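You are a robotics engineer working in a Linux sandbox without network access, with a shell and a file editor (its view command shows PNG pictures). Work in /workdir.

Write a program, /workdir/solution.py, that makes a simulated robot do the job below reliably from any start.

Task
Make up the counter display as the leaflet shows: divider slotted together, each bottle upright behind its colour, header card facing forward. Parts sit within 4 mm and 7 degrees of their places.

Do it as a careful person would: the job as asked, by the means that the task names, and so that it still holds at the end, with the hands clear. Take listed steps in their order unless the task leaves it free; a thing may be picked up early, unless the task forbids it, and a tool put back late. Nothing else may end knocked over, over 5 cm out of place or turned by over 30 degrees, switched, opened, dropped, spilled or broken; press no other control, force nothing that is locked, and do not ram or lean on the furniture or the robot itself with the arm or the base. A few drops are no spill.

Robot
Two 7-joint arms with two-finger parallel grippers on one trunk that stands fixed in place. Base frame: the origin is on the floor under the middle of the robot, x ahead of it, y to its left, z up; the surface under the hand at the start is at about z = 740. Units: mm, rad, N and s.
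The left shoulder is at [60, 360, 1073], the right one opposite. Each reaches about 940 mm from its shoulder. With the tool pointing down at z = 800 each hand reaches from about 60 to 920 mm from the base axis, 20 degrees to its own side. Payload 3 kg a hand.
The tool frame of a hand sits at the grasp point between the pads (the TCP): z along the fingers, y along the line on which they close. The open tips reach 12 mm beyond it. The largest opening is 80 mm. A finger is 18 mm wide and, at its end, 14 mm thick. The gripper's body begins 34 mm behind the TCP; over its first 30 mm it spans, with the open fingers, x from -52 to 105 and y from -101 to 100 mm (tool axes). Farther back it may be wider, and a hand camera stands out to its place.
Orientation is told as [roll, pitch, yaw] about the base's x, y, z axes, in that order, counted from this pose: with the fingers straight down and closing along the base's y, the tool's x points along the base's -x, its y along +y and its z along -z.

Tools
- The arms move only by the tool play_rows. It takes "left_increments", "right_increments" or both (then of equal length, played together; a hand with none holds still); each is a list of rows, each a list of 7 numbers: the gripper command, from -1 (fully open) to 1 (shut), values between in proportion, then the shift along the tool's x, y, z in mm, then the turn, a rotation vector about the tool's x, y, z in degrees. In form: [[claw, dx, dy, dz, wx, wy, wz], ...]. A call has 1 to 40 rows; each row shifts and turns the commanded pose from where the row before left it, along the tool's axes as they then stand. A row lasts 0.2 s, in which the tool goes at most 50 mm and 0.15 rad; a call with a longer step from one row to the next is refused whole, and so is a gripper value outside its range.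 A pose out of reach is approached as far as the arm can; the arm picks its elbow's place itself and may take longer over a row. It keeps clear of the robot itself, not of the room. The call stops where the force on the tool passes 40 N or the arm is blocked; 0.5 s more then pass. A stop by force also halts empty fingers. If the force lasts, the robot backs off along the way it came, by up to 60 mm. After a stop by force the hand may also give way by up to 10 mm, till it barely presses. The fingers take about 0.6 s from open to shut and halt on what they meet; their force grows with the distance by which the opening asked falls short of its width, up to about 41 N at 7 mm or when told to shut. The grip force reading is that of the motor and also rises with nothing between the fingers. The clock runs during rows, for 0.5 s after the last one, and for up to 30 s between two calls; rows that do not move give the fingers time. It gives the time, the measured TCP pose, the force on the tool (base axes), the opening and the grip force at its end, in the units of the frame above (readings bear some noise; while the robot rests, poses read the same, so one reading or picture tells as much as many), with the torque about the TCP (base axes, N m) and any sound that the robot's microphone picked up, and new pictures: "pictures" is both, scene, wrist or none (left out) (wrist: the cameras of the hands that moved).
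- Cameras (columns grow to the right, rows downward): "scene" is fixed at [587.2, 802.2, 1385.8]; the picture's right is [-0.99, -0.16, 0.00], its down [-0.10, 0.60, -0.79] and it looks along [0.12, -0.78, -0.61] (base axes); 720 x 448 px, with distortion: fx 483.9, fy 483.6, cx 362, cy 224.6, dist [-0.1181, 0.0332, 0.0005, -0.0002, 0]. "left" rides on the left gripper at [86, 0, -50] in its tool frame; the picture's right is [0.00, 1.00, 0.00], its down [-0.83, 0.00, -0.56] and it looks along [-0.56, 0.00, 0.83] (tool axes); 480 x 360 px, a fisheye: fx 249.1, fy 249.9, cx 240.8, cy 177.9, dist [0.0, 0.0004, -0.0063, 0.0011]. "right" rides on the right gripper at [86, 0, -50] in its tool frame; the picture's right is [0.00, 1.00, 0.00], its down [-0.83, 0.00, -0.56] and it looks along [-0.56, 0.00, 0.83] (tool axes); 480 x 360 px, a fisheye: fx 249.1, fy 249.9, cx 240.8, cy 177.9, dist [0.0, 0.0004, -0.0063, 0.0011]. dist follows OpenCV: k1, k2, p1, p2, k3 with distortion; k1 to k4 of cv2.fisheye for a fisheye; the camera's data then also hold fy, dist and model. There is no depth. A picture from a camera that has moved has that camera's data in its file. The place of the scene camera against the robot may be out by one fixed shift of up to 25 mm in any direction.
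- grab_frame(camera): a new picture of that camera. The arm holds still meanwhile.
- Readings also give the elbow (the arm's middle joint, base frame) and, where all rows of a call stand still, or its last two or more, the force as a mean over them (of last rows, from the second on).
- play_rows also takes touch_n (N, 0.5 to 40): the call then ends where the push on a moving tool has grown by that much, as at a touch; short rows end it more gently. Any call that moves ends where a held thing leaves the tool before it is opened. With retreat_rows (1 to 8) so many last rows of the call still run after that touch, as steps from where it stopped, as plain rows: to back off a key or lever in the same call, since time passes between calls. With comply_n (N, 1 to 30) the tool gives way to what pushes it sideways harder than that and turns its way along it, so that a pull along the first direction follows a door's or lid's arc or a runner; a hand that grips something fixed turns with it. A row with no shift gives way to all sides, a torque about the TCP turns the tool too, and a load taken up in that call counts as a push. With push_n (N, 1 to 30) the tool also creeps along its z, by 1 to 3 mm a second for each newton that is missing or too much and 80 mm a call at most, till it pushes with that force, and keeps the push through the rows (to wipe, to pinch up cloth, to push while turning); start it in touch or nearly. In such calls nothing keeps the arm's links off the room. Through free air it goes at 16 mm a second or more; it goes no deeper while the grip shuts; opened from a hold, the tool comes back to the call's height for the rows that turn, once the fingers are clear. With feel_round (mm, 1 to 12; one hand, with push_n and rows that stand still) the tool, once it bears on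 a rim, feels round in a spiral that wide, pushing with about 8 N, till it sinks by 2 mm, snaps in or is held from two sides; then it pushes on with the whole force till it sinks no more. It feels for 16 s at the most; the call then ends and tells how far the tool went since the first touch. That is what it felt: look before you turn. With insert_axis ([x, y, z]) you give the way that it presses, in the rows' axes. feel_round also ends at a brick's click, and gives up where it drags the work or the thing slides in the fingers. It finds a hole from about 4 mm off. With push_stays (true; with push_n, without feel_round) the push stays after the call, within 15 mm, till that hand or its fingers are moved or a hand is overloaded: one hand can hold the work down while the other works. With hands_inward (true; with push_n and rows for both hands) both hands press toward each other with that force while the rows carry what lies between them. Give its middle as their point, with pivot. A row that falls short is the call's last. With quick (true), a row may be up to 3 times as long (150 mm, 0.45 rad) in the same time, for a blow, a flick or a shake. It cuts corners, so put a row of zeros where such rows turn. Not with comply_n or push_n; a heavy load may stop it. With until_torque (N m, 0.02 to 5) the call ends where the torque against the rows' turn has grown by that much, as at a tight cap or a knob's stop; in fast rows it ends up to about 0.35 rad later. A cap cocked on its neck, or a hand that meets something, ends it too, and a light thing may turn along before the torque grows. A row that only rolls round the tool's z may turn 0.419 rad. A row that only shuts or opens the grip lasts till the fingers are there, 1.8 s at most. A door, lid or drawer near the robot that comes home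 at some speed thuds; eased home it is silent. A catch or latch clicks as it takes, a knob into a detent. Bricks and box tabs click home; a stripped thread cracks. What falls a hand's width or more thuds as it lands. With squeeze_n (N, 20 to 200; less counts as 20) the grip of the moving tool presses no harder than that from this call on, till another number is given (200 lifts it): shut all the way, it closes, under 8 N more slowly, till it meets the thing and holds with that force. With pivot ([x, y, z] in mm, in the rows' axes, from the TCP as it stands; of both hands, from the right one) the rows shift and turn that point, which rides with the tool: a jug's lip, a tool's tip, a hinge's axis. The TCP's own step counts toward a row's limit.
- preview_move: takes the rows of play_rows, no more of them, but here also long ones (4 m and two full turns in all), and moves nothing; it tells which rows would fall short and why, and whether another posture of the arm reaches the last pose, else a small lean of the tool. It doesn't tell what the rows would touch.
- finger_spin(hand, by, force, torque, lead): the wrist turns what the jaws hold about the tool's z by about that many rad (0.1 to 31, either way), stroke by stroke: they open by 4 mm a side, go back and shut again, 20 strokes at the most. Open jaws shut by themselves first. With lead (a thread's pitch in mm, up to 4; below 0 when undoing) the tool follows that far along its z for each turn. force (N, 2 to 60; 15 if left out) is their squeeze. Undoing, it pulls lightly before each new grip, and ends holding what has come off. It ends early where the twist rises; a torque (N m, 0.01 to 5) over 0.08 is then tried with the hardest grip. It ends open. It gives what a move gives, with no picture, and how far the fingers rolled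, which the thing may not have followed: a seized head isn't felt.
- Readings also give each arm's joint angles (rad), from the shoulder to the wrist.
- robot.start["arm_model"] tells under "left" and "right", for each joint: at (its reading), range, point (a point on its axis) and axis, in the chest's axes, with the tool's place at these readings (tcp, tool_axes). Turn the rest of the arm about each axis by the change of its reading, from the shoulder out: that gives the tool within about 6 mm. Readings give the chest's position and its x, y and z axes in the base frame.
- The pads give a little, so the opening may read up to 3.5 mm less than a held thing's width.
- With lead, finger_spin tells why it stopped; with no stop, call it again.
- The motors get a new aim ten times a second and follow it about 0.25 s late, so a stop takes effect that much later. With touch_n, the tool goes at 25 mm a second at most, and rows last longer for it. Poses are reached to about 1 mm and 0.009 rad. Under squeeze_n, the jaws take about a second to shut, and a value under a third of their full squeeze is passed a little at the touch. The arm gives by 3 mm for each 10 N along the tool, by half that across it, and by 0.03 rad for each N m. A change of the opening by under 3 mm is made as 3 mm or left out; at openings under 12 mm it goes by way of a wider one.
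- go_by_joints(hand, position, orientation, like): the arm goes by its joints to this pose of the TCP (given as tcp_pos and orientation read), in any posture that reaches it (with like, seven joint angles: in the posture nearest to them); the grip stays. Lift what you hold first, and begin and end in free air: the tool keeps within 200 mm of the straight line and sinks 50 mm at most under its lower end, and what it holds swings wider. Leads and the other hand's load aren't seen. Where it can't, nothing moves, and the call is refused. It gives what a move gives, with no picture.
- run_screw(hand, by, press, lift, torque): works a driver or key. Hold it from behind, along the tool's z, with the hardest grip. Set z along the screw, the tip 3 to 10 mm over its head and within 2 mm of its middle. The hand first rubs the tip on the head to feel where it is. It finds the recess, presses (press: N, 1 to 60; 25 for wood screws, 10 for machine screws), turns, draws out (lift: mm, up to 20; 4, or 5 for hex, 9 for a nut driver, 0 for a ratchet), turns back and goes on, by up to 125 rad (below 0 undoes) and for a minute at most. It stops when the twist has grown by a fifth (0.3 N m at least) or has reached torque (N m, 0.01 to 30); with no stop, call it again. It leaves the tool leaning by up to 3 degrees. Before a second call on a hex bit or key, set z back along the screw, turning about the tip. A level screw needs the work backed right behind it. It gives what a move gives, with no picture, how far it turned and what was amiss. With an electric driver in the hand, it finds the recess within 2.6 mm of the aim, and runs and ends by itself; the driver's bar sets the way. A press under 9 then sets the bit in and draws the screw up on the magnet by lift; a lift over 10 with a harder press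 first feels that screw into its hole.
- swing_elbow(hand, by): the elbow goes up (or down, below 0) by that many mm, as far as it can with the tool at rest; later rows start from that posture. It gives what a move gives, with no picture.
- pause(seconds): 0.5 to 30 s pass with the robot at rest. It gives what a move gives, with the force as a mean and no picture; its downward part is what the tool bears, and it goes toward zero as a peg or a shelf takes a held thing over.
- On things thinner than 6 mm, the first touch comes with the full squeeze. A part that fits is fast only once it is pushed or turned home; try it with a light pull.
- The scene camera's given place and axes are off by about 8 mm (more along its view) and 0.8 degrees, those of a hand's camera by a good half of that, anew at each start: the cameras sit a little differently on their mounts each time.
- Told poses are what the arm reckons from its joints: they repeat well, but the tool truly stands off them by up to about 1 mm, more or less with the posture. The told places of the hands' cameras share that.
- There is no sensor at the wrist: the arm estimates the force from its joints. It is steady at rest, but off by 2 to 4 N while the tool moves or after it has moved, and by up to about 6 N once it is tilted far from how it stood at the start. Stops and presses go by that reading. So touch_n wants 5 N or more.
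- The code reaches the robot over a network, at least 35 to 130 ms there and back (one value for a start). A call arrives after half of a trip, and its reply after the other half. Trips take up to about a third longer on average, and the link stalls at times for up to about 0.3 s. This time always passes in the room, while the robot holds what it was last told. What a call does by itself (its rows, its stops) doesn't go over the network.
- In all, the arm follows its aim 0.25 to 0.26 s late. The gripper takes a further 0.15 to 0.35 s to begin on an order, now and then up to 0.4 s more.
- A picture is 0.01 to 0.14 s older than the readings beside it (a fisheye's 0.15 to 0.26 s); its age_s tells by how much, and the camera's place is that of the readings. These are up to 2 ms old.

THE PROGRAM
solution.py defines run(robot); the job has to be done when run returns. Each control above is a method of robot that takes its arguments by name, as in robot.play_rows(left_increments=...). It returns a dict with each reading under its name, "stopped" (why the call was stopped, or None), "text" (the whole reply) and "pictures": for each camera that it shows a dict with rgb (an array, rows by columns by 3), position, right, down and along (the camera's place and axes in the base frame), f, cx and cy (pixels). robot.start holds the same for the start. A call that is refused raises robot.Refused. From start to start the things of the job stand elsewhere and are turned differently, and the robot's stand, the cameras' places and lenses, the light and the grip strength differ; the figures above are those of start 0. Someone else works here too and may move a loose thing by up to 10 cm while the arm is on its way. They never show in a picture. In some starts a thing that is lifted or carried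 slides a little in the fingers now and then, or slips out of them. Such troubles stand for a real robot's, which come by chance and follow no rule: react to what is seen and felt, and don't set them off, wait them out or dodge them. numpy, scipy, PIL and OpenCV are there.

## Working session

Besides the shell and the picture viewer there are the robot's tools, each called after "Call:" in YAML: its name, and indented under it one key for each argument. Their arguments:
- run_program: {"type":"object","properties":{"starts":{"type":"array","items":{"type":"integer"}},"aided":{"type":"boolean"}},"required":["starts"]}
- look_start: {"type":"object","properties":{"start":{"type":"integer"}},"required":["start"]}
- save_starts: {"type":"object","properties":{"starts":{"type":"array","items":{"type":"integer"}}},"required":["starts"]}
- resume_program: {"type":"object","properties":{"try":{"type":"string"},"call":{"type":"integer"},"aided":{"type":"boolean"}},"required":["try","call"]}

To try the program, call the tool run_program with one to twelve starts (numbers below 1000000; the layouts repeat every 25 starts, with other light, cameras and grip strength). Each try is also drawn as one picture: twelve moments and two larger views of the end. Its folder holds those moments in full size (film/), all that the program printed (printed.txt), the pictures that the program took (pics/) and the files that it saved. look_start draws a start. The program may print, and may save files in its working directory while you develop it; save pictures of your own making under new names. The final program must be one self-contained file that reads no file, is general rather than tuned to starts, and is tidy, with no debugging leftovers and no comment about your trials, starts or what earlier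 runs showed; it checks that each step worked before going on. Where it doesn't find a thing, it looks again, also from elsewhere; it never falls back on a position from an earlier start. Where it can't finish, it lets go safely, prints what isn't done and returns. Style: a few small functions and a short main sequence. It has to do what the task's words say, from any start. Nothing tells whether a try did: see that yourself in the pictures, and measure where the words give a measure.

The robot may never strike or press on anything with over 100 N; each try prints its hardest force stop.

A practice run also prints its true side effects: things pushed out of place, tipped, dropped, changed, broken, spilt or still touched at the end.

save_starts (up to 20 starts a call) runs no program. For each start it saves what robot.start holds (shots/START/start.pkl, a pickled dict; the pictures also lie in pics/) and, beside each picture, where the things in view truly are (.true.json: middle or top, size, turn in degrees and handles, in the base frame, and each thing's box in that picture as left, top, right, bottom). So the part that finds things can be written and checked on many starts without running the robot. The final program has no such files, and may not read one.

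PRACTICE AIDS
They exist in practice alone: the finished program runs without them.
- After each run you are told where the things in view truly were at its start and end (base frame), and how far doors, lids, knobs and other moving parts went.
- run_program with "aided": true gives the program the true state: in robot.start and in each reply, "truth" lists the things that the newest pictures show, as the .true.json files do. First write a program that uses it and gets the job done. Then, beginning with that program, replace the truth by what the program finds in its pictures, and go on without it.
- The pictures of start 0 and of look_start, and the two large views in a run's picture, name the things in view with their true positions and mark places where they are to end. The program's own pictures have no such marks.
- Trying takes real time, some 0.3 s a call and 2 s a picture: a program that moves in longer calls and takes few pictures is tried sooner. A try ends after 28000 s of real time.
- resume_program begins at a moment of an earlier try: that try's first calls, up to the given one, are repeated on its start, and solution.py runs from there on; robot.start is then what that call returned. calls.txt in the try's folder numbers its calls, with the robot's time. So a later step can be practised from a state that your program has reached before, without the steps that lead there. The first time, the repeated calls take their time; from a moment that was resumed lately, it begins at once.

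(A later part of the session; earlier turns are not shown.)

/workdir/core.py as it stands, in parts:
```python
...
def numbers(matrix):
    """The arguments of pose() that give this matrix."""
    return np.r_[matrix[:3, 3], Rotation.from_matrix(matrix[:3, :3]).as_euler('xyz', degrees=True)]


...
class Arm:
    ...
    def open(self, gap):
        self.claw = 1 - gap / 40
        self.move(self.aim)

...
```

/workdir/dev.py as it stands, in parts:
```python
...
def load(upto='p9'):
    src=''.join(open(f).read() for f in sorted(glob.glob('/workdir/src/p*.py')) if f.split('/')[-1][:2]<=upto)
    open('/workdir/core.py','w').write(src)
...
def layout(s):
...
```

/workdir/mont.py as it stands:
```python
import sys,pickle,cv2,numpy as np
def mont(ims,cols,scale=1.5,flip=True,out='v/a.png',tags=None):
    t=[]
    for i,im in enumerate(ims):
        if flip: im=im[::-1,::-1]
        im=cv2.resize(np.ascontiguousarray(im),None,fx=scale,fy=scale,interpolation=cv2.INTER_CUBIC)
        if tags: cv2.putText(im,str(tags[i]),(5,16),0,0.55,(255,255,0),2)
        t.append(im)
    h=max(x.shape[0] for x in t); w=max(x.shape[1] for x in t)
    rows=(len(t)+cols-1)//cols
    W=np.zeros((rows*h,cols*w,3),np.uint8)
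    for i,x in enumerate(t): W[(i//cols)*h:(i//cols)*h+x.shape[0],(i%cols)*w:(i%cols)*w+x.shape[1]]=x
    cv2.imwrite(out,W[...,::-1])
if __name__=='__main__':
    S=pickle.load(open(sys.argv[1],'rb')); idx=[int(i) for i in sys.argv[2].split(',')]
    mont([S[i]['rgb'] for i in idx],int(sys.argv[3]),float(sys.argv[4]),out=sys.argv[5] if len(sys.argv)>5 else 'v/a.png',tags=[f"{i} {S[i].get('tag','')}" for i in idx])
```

```bash
cd /workdir; cat src/p3_vision.py
```

```text
# ---------------------------------------------------------------- seeing

HUES = {'table': (-0.095, 0.02), 'white': (0.0, 0.015), 'brown': (0.075, 0.115), 'orange': (0.09, 0.215),
        'pink': (0.13, 0.02), 'purple': (0.10, -0.11), 'blue': (-0.13, -0.18)}


def hue_of(rgb):
    red, green, blue = np.moveaxis(rgb, -1, 0)
    return np.stack([red - green, (red + green) / 2 - blue], -1) / (red + green + blue + 20)[..., None]


class View:
    """A picture of a hand's fisheye camera, with the camera's corrected pose."""

    def __init__(self, picture, mount, blockers):
        self.lens = picture
        self.told = np.eye(4)
        self.told[:3] = np.transpose([picture[key] for key in ('right', 'down', 'along', 'position')])
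        self.camera = self.told @ mount
        self.blockers = blockers
        self.rgb = picture['rgb'].astype(np.float32)
        self.smooth = cv2.GaussianBlur(self.rgb, (0, 0), 0.6)
        hues = hue_of(self.smooth)
        self.warmth = np.tanh((hues @ np.float32([1.5, 1]) - 0.04) / 0.2)
        nearest = np.linalg.norm(hues[:, :, None] - np.float32(list(HUES.values())), axis=3).argmin(2)
        self.masks = {name: np.float32(nearest == index) for index, name in enumerate(HUES)}
        self.masks['white'] *= self.smooth.mean(2) > 0.75 * np.median(self.smooth)

    def project(self, points, camera=None):
        x, y, z = apply(inverse(self.camera if camera is None else camera), points).T
        radius = np.hypot(x, y) + 1e-9
        angle = np.arctan2(radius, z)
        scale = angle * np.polyval([*self.lens['dist'][::-1], 1], np.minimum(angle, 1.3) ** 2) / radius
        return np.c_[self.lens['cx'] + self.lens['f'] * x * scale, self.lens['cy'] + self.lens['fy'] * y * scale]

    def sees(self, points, blockers=()):
        pixels = self.project(points)
        rows, columns = self.rgb.shape[:2]
        seen = ((pixels > 4) & (pixels < (columns - 5, rows - 5))).all(1)
        seen &= np.linalg.norm(pixels - (columns / 2, rows / 2), axis=1) < 0.53 * columns
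        for shape, place in (*self.blockers, *blockers):
            local = inverse(place)
            seen[seen] = ~shape.hides(apply(local, self.camera[:3, 3]), apply(local, points[seen]), 0.7)
        return seen

    def erase(self, shape, place):
        """Takes a thing that has been found out of the colour masks, so that it isn't taken for another."""
        hull = cv2.convexHull(np.int32(self.project(apply(place, shape.points)).clip(-999, 999)))
        for mask in self.masks.values():
            cv2.fillConvexPoly(mask, hull, 0)
            cv2.polylines(mask, [hull], True, 0, 5)

    def outline(self, shape, place, blockers=()):
        """The points of the shape's edges that this view shows and their directions, in the shape's frame."""
        points, tangents = shape.outline(apply(inverse(place), self.camera[:3, 3]))
        seen = self.sees(apply(place, points), blockers)
        return points[seen], tangents[seen]


def sample(image, pixels):
    pixels = pixels.astype(np.float32)
    return cv2.remap(image, pixels[..., 0], pixels[..., 1], cv2.INTER_LINEAR, borderMode=cv2.BORDER_REPLICATE)


def silhouette(view, shape, place, points, tangents):
    """Those edge points that have the shape on one side only, directed so that it is always the same side."""
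    eye = apply(inverse(place), view.camera[:3, 3])
    side = np.cross(tangents, points - eye)
    side *= 0.5 / (np.linalg.norm(side, axis=1, keepdims=True) + 1e-9)
    left, right = (shape.hides(eye, eye + 9 * (points + sign * side - eye)) for sign in (1, -1))
    return points[left != right], (tangents * np.where(left, -1, 1)[:, None])[left != right]


def edge_profiles(view, shape, place, free, blockers, width, by_colour):
    """Edge strength across each visible edge point, and how far each free number moves that point across.

    With by_colour, only the border between a yellow or brown shape and its background counts.
    """
    points, tangents = view.outline(shape, place, blockers)
    if by_colour:
        points, tangents = silhouette(view, shape, place, points, tangents)
    if len(points) < 12:
        return None
    pixels = view.project(apply(place, points))
    along = view.project(apply(place, points + tangents)) - pixels
    normals = along[:, ::-1] * (1, -1) / (np.linalg.norm(along, axis=1, keepdims=True) + 1e-9)
    nudges = [view.project(apply(shifted(place, [axis], 0.1), points)) for axis in free]
    slopes = np.transpose([((nudged - pixels) * normals).sum(1) / 0.1 for nudged in nudges])
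    across = pixels[:, None] + np.arange(-width - 0.5, width + 0.6, 0.25)[:, None] * normals[:, None]
    if by_colour:
        warmth = sample(view.warmth, across)
        contrast = np.maximum(warmth[:, :-4] - warmth[:, 4:], 0)
    else:
        colours = sample(view.smooth, across)
        change = uniform_filter1d(colours[:, 4:] - colours[:, :-4], 3, axis=0)
        contrast = np.linalg.norm(change, axis=2) / (np.linalg.norm(colours[:, 2:-2], axis=2) + 40)
    return contrast / (contrast + 0.1), slopes


def shifted(place, axes, amounts):
    change = np.zeros(6)
    change[list(axes)] = amounts
    return place @ pose(*change)


def search_edges(view, shape, place, spans, blockers=(), by_colour=False):
    """The pose within the spans (a dict by axis) at which the shape's edges lie best on those of the picture."""
    width = 30
    found = edge_profiles(view, shape, place, spans, blockers, width, by_colour)
    if found is None:
        return place
    strength, slopes = (each[::1 + len(found[0]) // 250] for each in found)
    strength = strength - uniform_filter1d(strength, 29, axis=1)
    limits = np.array(list(spans.values()), float)
    steps = np.maximum(1 / (np.percentile(np.abs(slopes), 80, axis=0) + 1e-6), limits / 14)
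    trials = grid(*(np.arange(-count, count + 1) for count in limits // steps)) * steps
    columns = np.clip(np.rint((trials @ slopes.T + width) * 4).astype(int), 0, 8 * width)
    return shifted(place, spans, trials[strength[np.arange(len(slopes)), columns].sum(1).argmax()])


def fit(view, shape, place, free, blockers=(), by_colour=False):
    """Fits the free numbers of the pose to the picture. Gives the pose and the share of edges that match."""
    for tolerance in (8, 6, 4, 2, 1) if by_colour else (1.2, 0.9, 0.7, 0.5, 0.5):
        width = int(2 + 2 * tolerance)
        found = edge_profiles(view, shape, place, free, blockers, width, by_colour)
        if found is None:
            return place, 0.0
        strength, slopes = found
        offsets = np.arange(1 - 4 * width, 4 * width) / 4
        before, here, after = strength[:, :-2], strength[:, 1:-1], strength[:, 2:]
        appeal = here * (here >= before) * (here > after) * np.exp(-0.5 * (offsets / (2 * tolerance)) ** 2)
        best = np.arange(len(here)), appeal.argmax(1)
        error = offsets[best[1]] + ((after - before) / (8 * (2 * here - before - after) + 1e-9))[best].clip(-0.2, 0.2)
        weighted = slopes.T * appeal[best] / (1 + (error / tolerance) ** 2)
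        place = shifted(place, free, np.linalg.solve(weighted @ slopes + 0.02 * np.eye(len(free)), weighted @ error))
    return place, float(np.mean((np.abs(error) < 0.9) & (appeal[best] > 0.15)))


def calibrate(views, sightings):
    """The camera's mounting error and the box's pose that best explain where each view saw the box."""
    outlines = [view.outline(BOX, seen)[0][::4] for view, seen in zip(views, sightings)]
    pixels = [view.project(apply(seen, points)) for view, seen, points in zip(views, sightings, outlines)]
    x, y, _, _, _, yaw = numbers(sightings[0])

    def misfit(guess):
        mount, box = pose(*guess[:6]), pose(*guess[6:8], TABLE, yaw=guess[8])
        errors = [view.project(apply(box, points), view.told @ mount) - target
                  for view, points, target in zip(views, outlines, pixels)]
        return np.r_[np.concatenate(errors).ravel(), guess[:3] * 0.2, guess[3:6] * 2]

    result = least_squares(misfit, [0, 0, 0, 0, 0, 0, x, y, yaw], loss='soft_l1', f_scale=0.5)
    return pose(*result.x[:6]), pose(*result.x[6:8], TABLE, yaw=result.x[8]), float(np.abs(result.fun).mean())


class Plan:
    """The colours that the views show over a patch of the table, as maps by colour and height."""

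    def __init__(self, views, low, high, step):
        self.views, self.step = views, step
        self.xs, self.ys = (np.arange(a, b, step) for a, b in zip(low, high))
        self.pixels, self.maps = {}, {}

    def layer(self, colour, height):
        shape = len(self.xs), len(self.ys)
        if height not in self.pixels:
            points = grid(self.xs, self.ys, [TABLE + height])
            self.pixels[height] = [(view.project(points).reshape(*shape, 2), view.sees(points).reshape(shape))
                                   for view in self.views]
        if (colour, height) not in self.maps:
            votes = sum(sample(view.masks[colour], pixels) * seen
                        for view, (pixels, seen) in zip(self.views, self.pixels[height]))
            voters = sum(seen for _, seen in self.pixels[height])
            self.maps[colour, height] = np.float32(votes / np.maximum(voters, min(len(self.views), 1.5)))
        return self.maps[colour, height]

    def scores(self, pattern, yaw):
        """How well the pattern, a list of (colour, weight, points at one height), fits at each place."""
        total = 0
        for colour, weight, points in pattern:
            cells = np.rint(apply(pose(yaw=yaw), points)[:, :2] / self.step).astype(int)
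            half = np.abs(cells).max()
            kernel = np.zeros((2 * half + 1, 2 * half + 1), np.float32)
            np.add.at(kernel, tuple((cells + half).T), weight / len(cells))
            total += cv2.filter2D(self.layer(colour, points[0, 2]), -1, kernel, borderType=cv2.BORDER_CONSTANT)
        margin = int(30 / self.step)
        return np.pad(total[margin:-margin, margin:-margin], margin)

    def best(self, pattern, yaws):
        """The pose on the table at which the pattern fits best, and its score."""
        scores = np.array([self.scores(pattern, yaw) for yaw in yaws])
        turn, row, column = np.unravel_index(scores.argmax(), scores.shape)
        return pose(self.xs[row], self.ys[column], TABLE, yaw=yaws[turn]), float(scores.max())

    def bottles(self, least=0.42):
        """The upright bottles on the patch as (score, colour, position), best first."""
        scores = np.array([self.scores(bottle_pattern(colour), 0) for colour in BOTTLE_COLOURS])
        found = []
        while scores.max() > least:
            kind, row, column = np.unravel_index(scores.argmax(), scores.shape)
            found.append((float(scores.max()), BOTTLE_COLOURS[kind], np.array([self.xs[row], self.ys[column]], float)))
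            scores[:, np.hypot(self.xs[:, None] - self.xs[row], self.ys - self.ys[column]) < 38] = 0
        return found
```

```bash
cd /workdir; cat src/p4_arm.py src/p5_plan.py; cat dev.py
```

```text
# ---------------------------------------------------------------- moving

class Unfinished(Exception):
    """A step that could not be done."""


class Arm:
    """One arm with its gripper, its camera and what it holds."""

    def __init__(self, robot, side):
        self.robot, self.side = robot, side
        self.outward = 1 if side == 'left' else -1
        self.shoulder = np.array([60, 360 * self.outward, 1073])
        self.mount = np.eye(4)
        self.claw = -1.0
        self.load = self.in_hand = None
        self.read(robot.start)
        self.aim = self.pose

    def read(self, reply):
        self.pose = pose(*reply[self.side + '_tcp_pos'], *np.degrees(reply[self.side + '_orientation']))
        self.gap = reply[self.side + '_finger_gap']

    def bearing(self, hands):
        return np.degrees(np.arctan2(hands[..., 1, 3] - self.shoulder[1], hands[..., 0, 3] - self.shoulder[0]))

    def twist(self, hands):
        """How far the wrist is turned from the middle of its range at these hand poses."""
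        yaw = np.degrees(np.arctan2(-hands[..., 0, 1], hands[..., 1, 1]))
        return wrap(yaw - self.bearing(hands) + 45 * self.outward)

    def strain(self, hands):
        """How far these hand poses lie beyond the arm's comfortable reach and twist (0 where they don't)."""
        to_shoulder = self.shoulder - hands[..., :3, 3] - 207 * hands[..., :3, 2]
        axial = (to_shoulder * hands[..., :3, 2]).sum(-1)
        radial = np.sqrt((to_shoulder ** 2).sum(-1) - axial ** 2)
        return np.maximum(np.hypot(axial, radial - 88) - 700, 0) + np.maximum(np.abs(self.twist(hands)) - 155, 0)

    def within_reach(self, hand):
        """The nearest pose to this one that the arm takes comfortably."""
        hand = hand.copy()
        for _ in range(150):
            twist = self.twist(hand)
            hand[:3, :3] = pose(yaw=np.clip(twist, -154, 154) - twist)[:3, :3] @ hand[:3, :3]
            if self.strain(hand) == 0:
                break
            hand[:2, 3] += (self.shoulder[:2] - hand[:2, 3]) * 0.004
        return hand

    def way(self, start, end, step):
        """Poses from start to end, with the wrist turning the way round that its range allows."""
        first, last = (np.r_[numbers(hand)[:5], self.twist(hand) + self.bearing(hand) - 45 * self.outward]
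                       for hand in (start, end))
        count = max(np.linalg.norm((last - first)[:3]) / step, np.abs(last - first)[3:].sum() / min(8, step / 2), 1)
        return [pose(*each) for each in np.linspace(first, last, int(np.ceil(count)) + 1)[1:]]

    def move(self, *targets, step=40, **options):
        """Moves through the targets in straight lines. Tells whether it got there without a stop."""
        path = [self.aim]
        for target in targets:
            path += self.way(path[-1], target, step)
        for first in range(0, len(path) - 1, 40):
            piece, rows = path[first:first + 41], []
            for before, after in zip(piece, piece[1:]):
                change = inverse(before) @ after
                turn = Rotation.from_matrix(change[:3, :3]).as_rotvec(degrees=True)
                rows.append([self.claw, *(np.r_[change[:3, 3], turn] * (-1, 1, -1, -1, 1, -1)).tolist()])
            reply = self.robot.play_rows(**{self.side + '_increments': rows}, **options)
            self.read(reply)
            error = numbers(inverse(piece[-1]) @ self.pose)
            astray = bool(reply['stopped']) or np.abs(error * (1, 1, 1, 3, 3, 3)).max() > 3.5
            self.aim = self.pose if astray else piece[-1] @ pose(*0.25 * error)
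            log(' ', self.side[0], numbers(piece[-1]), 'e', error, 'g', self.gap, 'F', reply[self.side + '_ft_force'], reply['stopped'] or ('ASTRAY' if astray else ''))  #D
            if astray:
                return False
        return True

    def go(self, *targets, step=40):
        """A move through free air, which has to arrive."""
        if not any(self.move(*targets[-1 if attempt else 0:], step=step) for attempt in range(2)):
            raise Unfinished(f'the {self.side} arm is held up')

    def open(self, gap):
        self.claw = 1 - gap / 40
        self.move(self.aim)

    def rise(self, height, step=40):
        if self.aim[2, 3] < height - 2:
            self.go(self.within_reach(pose(z=height - self.aim[2, 3]) @ self.aim), step=step)

    def travel(self, target):
        """Goes up, over everything on the table, and down to the target."""
        height = {None: 960, BOTTLE: 970, HEADER: 1035}.get(self.load, 990)
        step = 40 if self.load is None else 30
        self.rise(height, step)
        above = self.within_reach(pose(z=max(height - target[2, 3], 0)) @ target)
        self.go(above, step=step)
        if not np.allclose(above, target, atol=0.5):
            self.go(target, step=step)

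    def park(self):
        self.travel(pose(400, 500 * self.outward, 1060))

    def look(self):
        self.robot.pause(seconds=0.5)
        picture = self.robot.grab_frame(camera=self.side)['pictures'][self.side]
        return View(picture, self.mount, [(hand_in_view(self.gap), self.pose)])

    def holding(self, place):
        """The hand pose at which the load has this pose."""
        return place @ inverse(self.in_hand)


# ---------------------------------------------------------------- what is where

class Scene:
    """What is known of the table."""

    def __init__(self):
        self.box = self.stand = self.stand_home = self.labels = None
        self.racked = {name: pose(0, y, 8) for name, y in zip(CARDS, SLOTS)}
        self.placed = {}
        self.bottles = []

    def in_stand(self, but=None):
        return [(CARDS[name], self.stand @ place) for name, place in self.racked.items() if name != but]

    def in_box(self, but=None):
        return [(CARDS.get(name, BOTTLE), self.box @ place) for name, place in self.placed.items() if name != but]

    def loose(self, but=None):
        return [(BOTTLE, bottle.place) for bottle in self.bottles if bottle is not but]


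class Bottle:
    def __init__(self, colour, position):
        self.colour, self.place = colour, pose(*position, TABLE)


def cloud(things):
    """Points that stand for these (shape, pose) pairs as obstacles."""
    return np.concatenate([np.empty((0, 3)), *(apply(place, shape.points[::1 if shape is BOTTLE else 5])
                                               for shape, place in things)])


def crowding(room, places, obstacles):
    """How deep the obstacle points reach into the room at each of these poses."""
    centres = places[..., :2, 3].reshape(-1, 2)
    near = obstacles[((obstacles[:, :2] > centres.min(0) - 190) & (obstacles[:, :2] < centres.max(0) + 190)).all(1)]
    local = (near - places[..., None, :3, 3]) @ places[..., :3, :3]
    return room.depth(local).max(-1, initial=0)


def trouble(arm, hands, obstacles, lift=0):
    """0 for hand poses that the arm reaches, also that much higher, without touching anything."""
    hands = np.asarray(hands)
    low_enough = obstacles[obstacles[:, 2] > hands[..., 2, 3].min() - 45]
    return np.maximum(arm.strain(hands), arm.strain(pose(z=lift) @ hands)) + crowding(HAND_ROOM, hands, low_enough)


def card_places(name):
    """The poses in the box that will do for this card."""
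    return [PLACES[name]] if name == 'header' else [PLACES[name], PLACES[name] @ pose(yaw=180)]


def cell_places(row, column):
    """The poses of a bottle in a cell that put the fingers between its neighbours, the camera in front first."""
    return [pose(COLUMNS[column], ROWS[row], FLOOR, yaw=yaw) for yaw in (45, 135, -45, -135)]


def jobs_at_box(scene, left, right):
    """For each arm, the hand poses in the box's frame that it still needs, as groups of equally good choices."""
    cards = [[place @ GRIPS[CARDS[name]] for place in (card_places(name) * 2)[:2]] for name in scene.racked]
    cells = [[place @ GRIPS[BOTTLE] for place in cell_places(row, column)[:2]] for row in (0, 1) for column in (0, 3)]
    return (left, np.array(cards), 120), (right, np.array(cells), 130)


def between(start, end, count=7):
    first, last = numbers(start), numbers(end)
    last[YAW] = first[YAW] + wrap(last[YAW] - first[YAW])
    return np.array([pose(*each) for each in np.linspace(first, last, count)])


WALL_GRIPS = [pose(x, y, z, yaw=yaw + turn) for turn in (0, 180) for x, y, z, yaw in (
    *((x, -49, 47, 0) for x in COLUMNS[[1, 2, 0, 3]]), *((x, y, 47, 90) for x in (-91, 91) for y in ROWS),
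    *((x, 49, 63, 0) for x in COLUMNS))]


def box_drag(arms, start, end, obstacles):
    """An arm and a grip on a wall by which the box can be slid from start to end, or None."""
    way = between(start, end)
    squeezed = crowding(BOX_ROOM, way, obstacles)
    if squeezed.max() > squeezed[0] + 1:
        return None
    for grip, arm in itertools.product(WALL_GRIPS, arms):
        hands = way @ grip
        if np.ptp(arm.twist(hands)) < 180 and arm.strain(hands).max() == 0 and trouble(arm, hands, obstacles, 130).max() == 0:
            return arm, grip
    return None


def plan_box(scene, left, right, obstacles):
    """The least move of the box after which both arms have reach and room to fill it: (pose, arm, grip) or None."""
    needs = jobs_at_box(scene, left, right)
    x, y, _, _, _, yaw = numbers(scene.box)
    corners = BOX.points[::20]
    feet = cloud([(BOX, scene.box), (STAND, scene.stand_home), *scene.loose()])
    moves = grid(np.arange(-260, 21, 10), np.arange(-200, 201, 10), np.arange(-90, 91, 15))
    best, least = None, np.inf
    for effort, (dx, dy, turn) in sorted((np.hypot(dx, dy) + 0.8 * abs(turn), (dx, dy, turn)) for dx, dy, turn in moves):
        if effort / 40 >= least:
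            break
        if max(np.hypot(x + dx - arm.shoulder[0], y + dy - arm.shoulder[1]) for arm in (left, right)) > 800 and effort:
            continue
        box = pose(x + dx, y + dy, TABLE, yaw=yaw + turn)
        cost = effort / 40 + sum(arm.strain(box @ hands).min(1).max() for arm, hands, _ in needs if len(hands))
        if cost < least:
            cost = effort / 40 + sum(trouble(arm, box @ hands, obstacles, lift).min(1).max()
                                     for arm, hands, lift in needs if len(hands))
            cost += max(feet[:, 0].min() - 40 - apply(box, corners)[:, 0].min(), 0)
        if cost < least:
            drag = box_drag((left, right), scene.box, box, obstacles) if effort else ()
            if drag is not None:
                best, least = (box, *drag) if effort else None, cost
                log('plan', dx, dy, turn, round(cost - effort / 40, 1))  #D
    return best


def plan_stand(scene, left):
    """Where the stand has to be, drawn along its length, for the left arm to reach all that is in it."""
    grips = np.array([place @ GRIPS[HEADER] for place in (pose(0, SLOTS[4], 8), HEADER_ASIDE)])
    for pull in range(0, 200, 10):
        stand = scene.stand @ pose(y=-pull)
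        if left.strain(pose(z=120) @ stand @ grips).max() == 0:
            break
    return stand


def bottle_grip(arm, place, obstacles):
    """The best hand pose for a bottle that stands here: upright if in reach, else leaning toward the robot."""
    options = []
    for lean in range(0, 60, 5):
        height = 81.5 + 12 * np.cos(np.radians(lean)) + 9 * np.sin(np.radians(lean))
        for turn in (0, 30, -30, 60, -60, 90, -90) if lean == 0 else (180, 165, 195, 150, 210):
            options.append(pose(*place[:2, 3], TABLE + height, pitch=lean, yaw=arm.bearing(place) + turn))
    return options[trouble(arm, options, obstacles, 50).argmin()]


import glob,pickle,time,cv2,numpy as np
np.set_printoptions(suppress=True,linewidth=200,precision=2)
def load(upto='p9'):
    src=''.join(open(f).read() for f in sorted(glob.glob('/workdir/src/p*.py')) if f.split('/')[-1][:2]<=upto)
    open('/workdir/core.py','w').write(src)
load()
from core import *
from mont import mont
def hand_of(c):
    r=c['read'];h=c['cam']; return pose(*r[h+'_tcp_pos'],*np.degrees(r[h+'_orientation'])),r[h+'_finger_gap']
_hs={}
def view_of(c,mount=np.eye(4)):
    H,g=hand_of(c); g=round(g)
    if g not in _hs: _hs[g]=hand_in_view(g)
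    return View(c,mount,[(_hs[g],H)])
def truth_of(S):
    T={}
    for c in S:
        for t in c.get('truth') or []: T.setdefault(t['name'],{}).setdefault(tuple(t['centre']),t)
    return {k:list(v.values()) for k,v in T.items()}
def tpose(t): return pose(t['centre'][0],t['centre'][1],t['foot_top_z'][0],yaw=t['yaw'])
def overlay(v,items,scale=3,crop=True,blockers=(),pad=15):
    im=cv2.resize(v.rgb.astype(np.uint8),None,fx=scale,fy=scale,interpolation=cv2.INTER_CUBIC); al=[]
    for k,(sh,pl) in enumerate(items):
        p,_=v.outline(sh,pl,blockers)
        if not len(p): continue
        uv=(v.project(apply(pl,p))+0.5)*scale-0.5; al.append(uv)
        for u in uv: cv2.circle(im,(int(u[0]*16),int(u[1]*16)),16,[(255,0,0),(0,255,255),(255,0,255)][k%3],-1,cv2.LINE_AA,4)
    if crop and al:
        al=np.concatenate(al); a=np.maximum(al.min(0)-pad*scale,0).astype(int); b=(al.max(0)+pad*scale).astype(int); im=im[a[1]:b[1],a[0]:b[0]]
    return im
RUNS10=[100,101,102,103,104,105,106,107,108,109,113,122]
def union(parts):
    b=[]
    for sh,off in parts:
        for lo,hi in zip(sh.low+off,sh.high+off): b.append(np.c_[lo,hi].ravel())
    return Blocks(*b)
import core
core.log=lambda *a:None
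import json
def layout(s):
    T={}
    for c in ['scene','left','right']:
        for t in json.load(open(f'shots/{s}/pics/000_{c}.true.json'))['things']: T[(t['name'],tuple(t['centre']))]=t
    sc=Scene()
    for t in T.values():
        if 'box' in t['name']: sc.box=tpose(t)
        if 'long' in t['name']: sc.stand=sc.stand_home=pose(*t['centre'][:2],740,yaw=t['yaw'])@pose(y=-55)
        if 'bottle' in t['name']: sc.bottles.append(Bottle(t['name'].split()[0],t['centre'][:2]))
    class R: start=pickle.load(open(f'shots/{s}/start.pkl','rb'))
    return sc,Arm(R,'left'),Arm(R,'right')
```

View /workdir/start0/pics/000_scene.png

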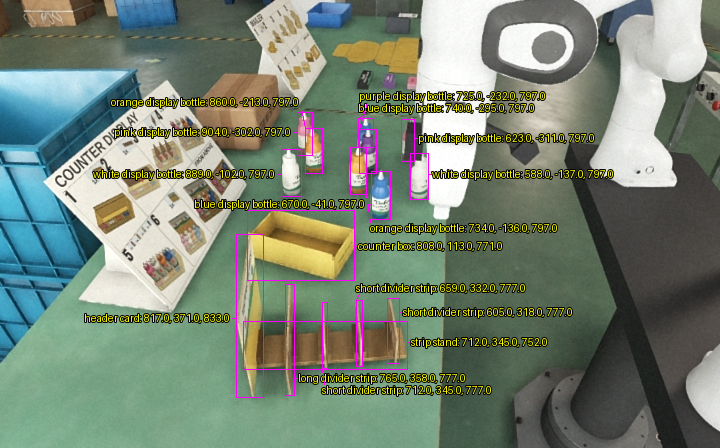

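```bash
cd /workdir; cat t_a.py | head -80; cat mont.py; ls runs; python -c "
import json
for t in json.load(open('shots/0/pics/000_scene.true.json'))['things']: print({k:v for k,v in t.items() if k!='box'})
"
```

```text
from dev import *
sc,L,R=layout(9)
for k in range(3):
    last=[]; core.log=lambda *a:last.append(a)
    st=plan_stand(sc,L)
    obs=cloud([*sc.loose(),*sc.in_stand(),(STAND,sc.stand),(STAND,st),(HEADER,st@HEADER_ASIDE),(HEADER,st@pose(0,110,8)),*[(CARDS[n],st@p) for n,p in sc.racked.items()]])
    p=plan_box(sc,L,R,obs); print(last[-1],[trouble(a,p[0]@h,obs,l).min(1).round() for a,h,l in jobs_at_box(sc,L,R)])
    b=min(sc.bottles,key=lambda b:np.linalg.norm(b.place[:2,3]-p[0][:2,3])); sc.bottles.remove(b); print(b.colour)
S=pickle.load(open('runs/004_start4/shots.pkl','rb')); x=np.load('cal4.npy'); M=pose(*x[:3],*np.degrees(x[3:]))
v=View(S[17],np.eye(4),[]); ims=[]
for i in (11,17,18,19,9):
    v=View(S[i],M if i<17 else np.eye(4),[]); G=pose(605,-41,740,yaw=46); P=search_edges(v,BOX,G,{X:12,Y:12,YAW:3},by_colour=True); P,q=fit(v,BOX,P,range(6),by_colour=True)
    pts=grid(np.arange(-100,100,.25),[-50.5],np.arange(55,-5,-.25)); im=sample(v.rgb,v.project(apply(P,pts)).reshape(800,240,2)).transpose(1,0,2).astype(np.uint8).copy()
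    for z in range(0,51,10): cv2.putText(im,str(z),(0,int((55-z)*4)+4),0,0.4,(255,0,0))
    for u in COLUMNS: cv2.line(im,(int((u+100)*4),0),(int((u+100)*4),20),(255,0,0))
    if i in(17,18): ims.append(im)
mont(ims,2,1,False,'v/a.png')
import sys,pickle,cv2,numpy as np
def mont(ims,cols,scale=1.5,flip=True,out='v/a.png',tags=None):
    t=[]
    for i,im in enumerate(ims):
        if flip: im=im[::-1,::-1]
        im=cv2.resize(np.ascontiguousarray(im),None,fx=scale,fy=scale,interpolation=cv2.INTER_CUBIC)
        if tags: cv2.putText(im,str(tags[i]),(5,16),0,0.55,(255,255,0),2)
        t.append(im)
    h=max(x.shape[0] for x in t); w=max(x.shape[1] for x in t)
    rows=(len(t)+cols-1)//cols
    W=np.zeros((rows*h,cols*w,3),np.uint8)
    for i,x in enumerate(t): W[(i//cols)*h:(i//cols)*h+x.shape[0],(i%cols)*w:(i%cols)*w+x.shape[1]]=x
    cv2.imwrite(out,W[...,::-1])
if __name__=='__main__':
    S=pickle.load(open(sys.argv[1],'rb')); idx=[int(i) for i in sys.argv[2].split(',')]
    mont([S[i]['rgb'] for i in idx],int(sys.argv[3]),float(sys.argv[4]),out=sys.argv[5] if len(sys.argv)>5 else 'v/a.png',tags=[f"{i} {S[i].get('tag','')}" for i in idx])
002_start1
004_start4
005_start22
006_start4
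007_start4
008_start4
009_start4
010_start100
010_start101
010_start102
010_start103
010_start104
010_start105
010_start106
010_start107
010_start108
010_start109
010_start113
010_start122
{'name': 'counter box', 'centre': [808.0, 113.0, 771.0], 'size': [185.0, 101.0, 62.0], 'yaw': -12.0, 'tilt': 0, 'foot_top_z': [740.0, 802.0]}
{'name': 'long divider strip', 'centre': [765.0, 358.0, 777.0], 'size': [177.0, 3.0, 58.0], 'yaw': -76.0, 'tilt': 0, 'foot_top_z': [748.0, 806.0]}
{'name': 'short divider strip', 'centre': [605.0, 318.0, 777.0], 'size': [86.0, 3.0, 58.0], 'yaw': -76.0, 'tilt': 0, 'foot_top_z': [748.0, 806.0]}
{'name': 'short divider strip', 'centre': [659.0, 332.0, 777.0], 'size': [86.0, 3.0, 58.0], 'yaw': -76.0, 'tilt': 0, 'foot_top_z': [748.0, 806.0]}
{'name': 'short divider strip', 'centre': [712.0, 345.0, 777.0], 'size': [86.0, 3.0, 58.0], 'yaw': -76.0, 'tilt': 0, 'foot_top_z': [748.0, 806.0]}
{'name': 'header card', 'centre': [817.0, 371.0, 833.0], 'size': [177.0, 3.0, 170.0], 'yaw': -76.0, 'tilt': 1, 'foot_top_z': [748.0, 918.0]}
{'name': 'blue display bottle', 'centre': [670.0, -41.0, 797.0], 'size': [40.0, 40.0, 114.0], 'yaw': -144.0, 'tilt': 0, 'foot_top_z': [740.0, 854.0]}
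{'name': 'white display bottle', 'centre': [588.0, -137.0, 797.0], 'size': [40.0, 40.0, 114.0], 'yaw': -75.0, 'tilt': 0, 'foot_top_z': [740.0, 854.0]}
{'name': 'pink display bottle', 'centre': [623.0, -311.0, 797.0], 'size': [40.0, 40.0, 114.0], 'yaw': -90.0, 'tilt': 0, 'foot_top_z': [740.0, 854.0]}
{'name': 'orange display bottle', 'centre': [734.0, -136.0, 797.0], 'size': [40.0, 40.0, 114.0], 'yaw': -116.0, 'tilt': 0, 'foot_top_z': [740.0, 854.0]}
{'name': 'blue display bottle', 'centre': [740.0, -295.0, 797.0], 'size': [40.0, 40.0, 114.0], 'yaw': -93.0, 'tilt': 0, 'foot_top_z': [740.0, 854.0]}
{'name': 'white display bottle', 'centre': [889.0, -102.0, 797.0], 'size': [40.0, 40.0, 114.0], 'yaw': -61.0, 'tilt': 0, 'foot_top_z': [740.0, 854.0]}
{'name': 'orange display bottle', 'centre': [860.0, -213.0, 797.0], 'size': [40.0, 40.0, 114.0], 'yaw': -103.0, 'tilt': 0, 'foot_top_z': [740.0, 854.0]}
{'name': 'pink display bottle', 'centre': [904.0, -302.0, 797.0], 'size': [40.0, 40.0, 114.0], 'yaw': -80.0, 'tilt': 0, 'foot_top_z': [740.0, 854.0]}
{'name': 'purple display bottle', 'centre': [725.0, -232.0, 797.0], 'size': [40.0, 40.0, 114.0], 'yaw': -67.0, 'tilt': 0, 'foot_top_z': [740.0, 854.0]}
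{'name': 'strip stand', 'centre': [712.0, 345.0, 752.0], 'size': [60.0, 260.0, 24.0], 'yaw': -76.0, 'tilt': 0, 'foot_top_z': [740.0, 764.0]}
```

```bash
cd /workdir; cat ex6.py | head -120; ls v | head -50; cat summ.py
```

```text
def run(robot):
    b=Bot(robot)
    try: go(b)
    finally: b.save()
def go(b):
    T={}
    def snap(h,tag):
        r=b.r.grab_frame(camera=h); c=dict(r['pictures'][h]); c['tag']=tag;c['cam']=h
        c['read']={k:v for k,v in b.last.items() if k not in('pictures','truth')}; c['truth']=r.get('truth'); b.shots.append(c)
        for t in r.get('truth') or []: T[(t['name'],tuple(t['centre']))]=t
    def eye(p,yaw,dip):
        q,R=look_pose(p,0,yaw,dip); return q,R
    b.move('left',[400,520,1100],down(0)); b.move('right',[400,-520,1100],down(0))
    for h,pts in (('right',[(480,-200),(720,-330)]),('left',[(480,130),(720,260)])):
        for x,y in pts:
            b.move(h,*eye([x,y,1170],0,72)); snap(h,'survey')
        b.move(h,[400,520 if h=='left' else -520,1100],down(0))
    box=[t for t in T.values() if 'box' in t['name']][0]; c=np.array(box['centre'])
    for h,sy,yaws in (('left',360,[30,-60,-150]),('right',-360,[-30,60,150])):
        d=c[:2]-[60,sy]; n=np.linalg.norm(d); p=np.array([60,sy])+d*min(1,770/n)
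        b.move(h,[*p,1000],down(0))
        for yaw in yaws:
            b.move(h,[*p,935],down(yaw)); snap(h,'cal')
        b.move(h,[*p,1000],down(yaws[1]))
        if h=='right':
            bs=sorted([t for t in T.values() if 'bottle' in t['name'] and 'purple' not in t['name']],key=lambda t:t['centre'][0])
            for t in bs[:2]:
                q=np.array(t['centre'][:2])
                b.move(h,[*q,1000],down(0)); b.move(h,[*q,890],down(0)); snap(h,'above '+t['name'])
            q=np.array(bs[0]['centre'][:2])
            b.move(h,[*q,890],down(0),claw=-0.2); b.move(h,[*q,829],down(0),step=20); snap(h,'at')
            b.grip(h,0); snap(h,'gripped'); b.by(h,[0,0,120]); snap(h,'lifted'); b.by(h,[0,0,-112]); b.by(h,[0,0,-12],step=3,touch_n=5); b.grip(h,48); b.by(h,[0,0,100])
            b.move(h,*look_pose([*q,797],150,0,20)) if 0 else None
        b.move(h,[400,520 if h=='left' else -520,1100],down(0))
a.png
b.png
c.png
m0.png
m1.png
import json,pickle,numpy as np
for s in range(25):
    T={}
    for c in ['scene','left','right']:
        for t in json.load(open(f'shots/{s}/pics/000_{c}.true.json'))['things']:
            T[(t['name'],tuple(t['centre']))]=t
    d=pickle.load(open(f'shots/{s}/start.pkl','rb'))
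    print('---',s,d['left_tcp_pos'],d['right_tcp_pos'],d['chest position'],d['pictures']['scene']['position'],d['pictures']['scene']['rgb'].shape,d['pictures']['left']['rgb'].shape,d['pictures']['left']['f'],d['pictures']['left']['model'])
    b=[]
    for k,t in T.items():
        if 'bottle' in t['name']: b.append(f"{t['name'].split()[0]}({t['centre'][0]:.0f},{t['centre'][1]:.0f})"); sz=t['size']
        elif 'short' not in t['name']: print('  ',t['name'],t['centre'],t['size'],t['yaw'],t['tilt'])
    print('  ',sum('short' in k[0] for k in T),[t['size'] for k,t in T.items() if 'short' in k[0]][0],len(b),sz,' '.join(b))
```

```bash
cd /workdir; df -h . | tail -1; free -g | head -2; head -12 runs/010_start100/calls.txt | cut -c1-200; ls runs/010_start100 runs/010_start100/pics | head -30; python - <<'E'
from dev import *
for s in range(25):
    sc,L,R=layout(s); print(s,numbers(sc.box)[[0,1,5]].round(),numbers(sc.stand)[[0,1,5]].round(),end=' | ' if s%2==0 else '\n')
E
```

```text
/dev/vda        252G  1.8G   80G   3% /
               total        used        free      shared  buff/cache   available
Mem:               3           0           3           0           0           3
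1 2.2 s play_rows
2 5.5 s play_rows
3 7.9 s play_rows
4 7.9 s grab_frame
5 10.5 s play_rows
6 10.5 s grab_frame
7 13.9 s play_rows
8 16.7 s play_rows
9 16.7 s grab_frame
10 19.3 s play_rows
11 19.4 s grab_frame
12 23.6 s play_rows
runs/010_start100:
calls.txt
film
film.png
pics
printed.txt
shots.pkl
solution.py

runs/010_start100/pics:
000_left.json
000_left.png
000_right.json
000_right.png
000_scene.json
000_scene.png
005_right.json
005_right.png
007_right.json
007_right.png
012_left.json
012_left.png
014_left.json
014_left.png
020_left.json
020_left.png
022_left.json
022_left.png
025_left.json
025_left.png
0 [808. 113. -12.] [712. 345. -76.] | 1 [808.  72. -19.] [731. 240. -75.]
2 [ 770. -114.   15.] [765. 205. -85.] | 3 [620. 122. 101.] [692. 330. -87.]
4 [605. -41.  46.] [492. 289. -69.] | 5 [ 770. -122.  -17.] [737. 169. -75.]
6 [744.  64. 131.] [758. 284. -60.] | 7 [758. 187. 167.] [618. 414. -88.]
8 [522.  23. 145.] [596. 260. -74.] | 9 [760. 134. 174.] [ 827.  434. -120.]
10 [ 651.   32. -119.] [ 720.  268. -112.] | 11 [629. 162. -16.] [745. 349. -62.]
12 [693. -20. 176.] [ 658.  275. -111.] | 13 [ 733.  -54. -162.] [ 812.  164. -103.]
14 [631.   3. -16.] [ 742.  170. -100.] | 15 [ 606.  -11. -138.] [715. 169. -99.]
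16 [669. -39. -93.] [ 749.  233. -121.] | 17 [667. -54. 157.] [ 708.  193. -100.]
18 [782.  11. -24.] [782. 259. -82.] | 19 [779. -81.  48.] [695. 140. -86.]
20 [ 692.  -89. -105.] [674. 235. -65.] | 21 [608.  54. 175.] [ 716.  340. -105.]
22 [690.  91.  95.] [580. 318. -89.] | 23 [671.  78. -82.] [726. 247. -89.]
24 [ 750.  -43. -140.] [ 691.  257. -105.] | 
```

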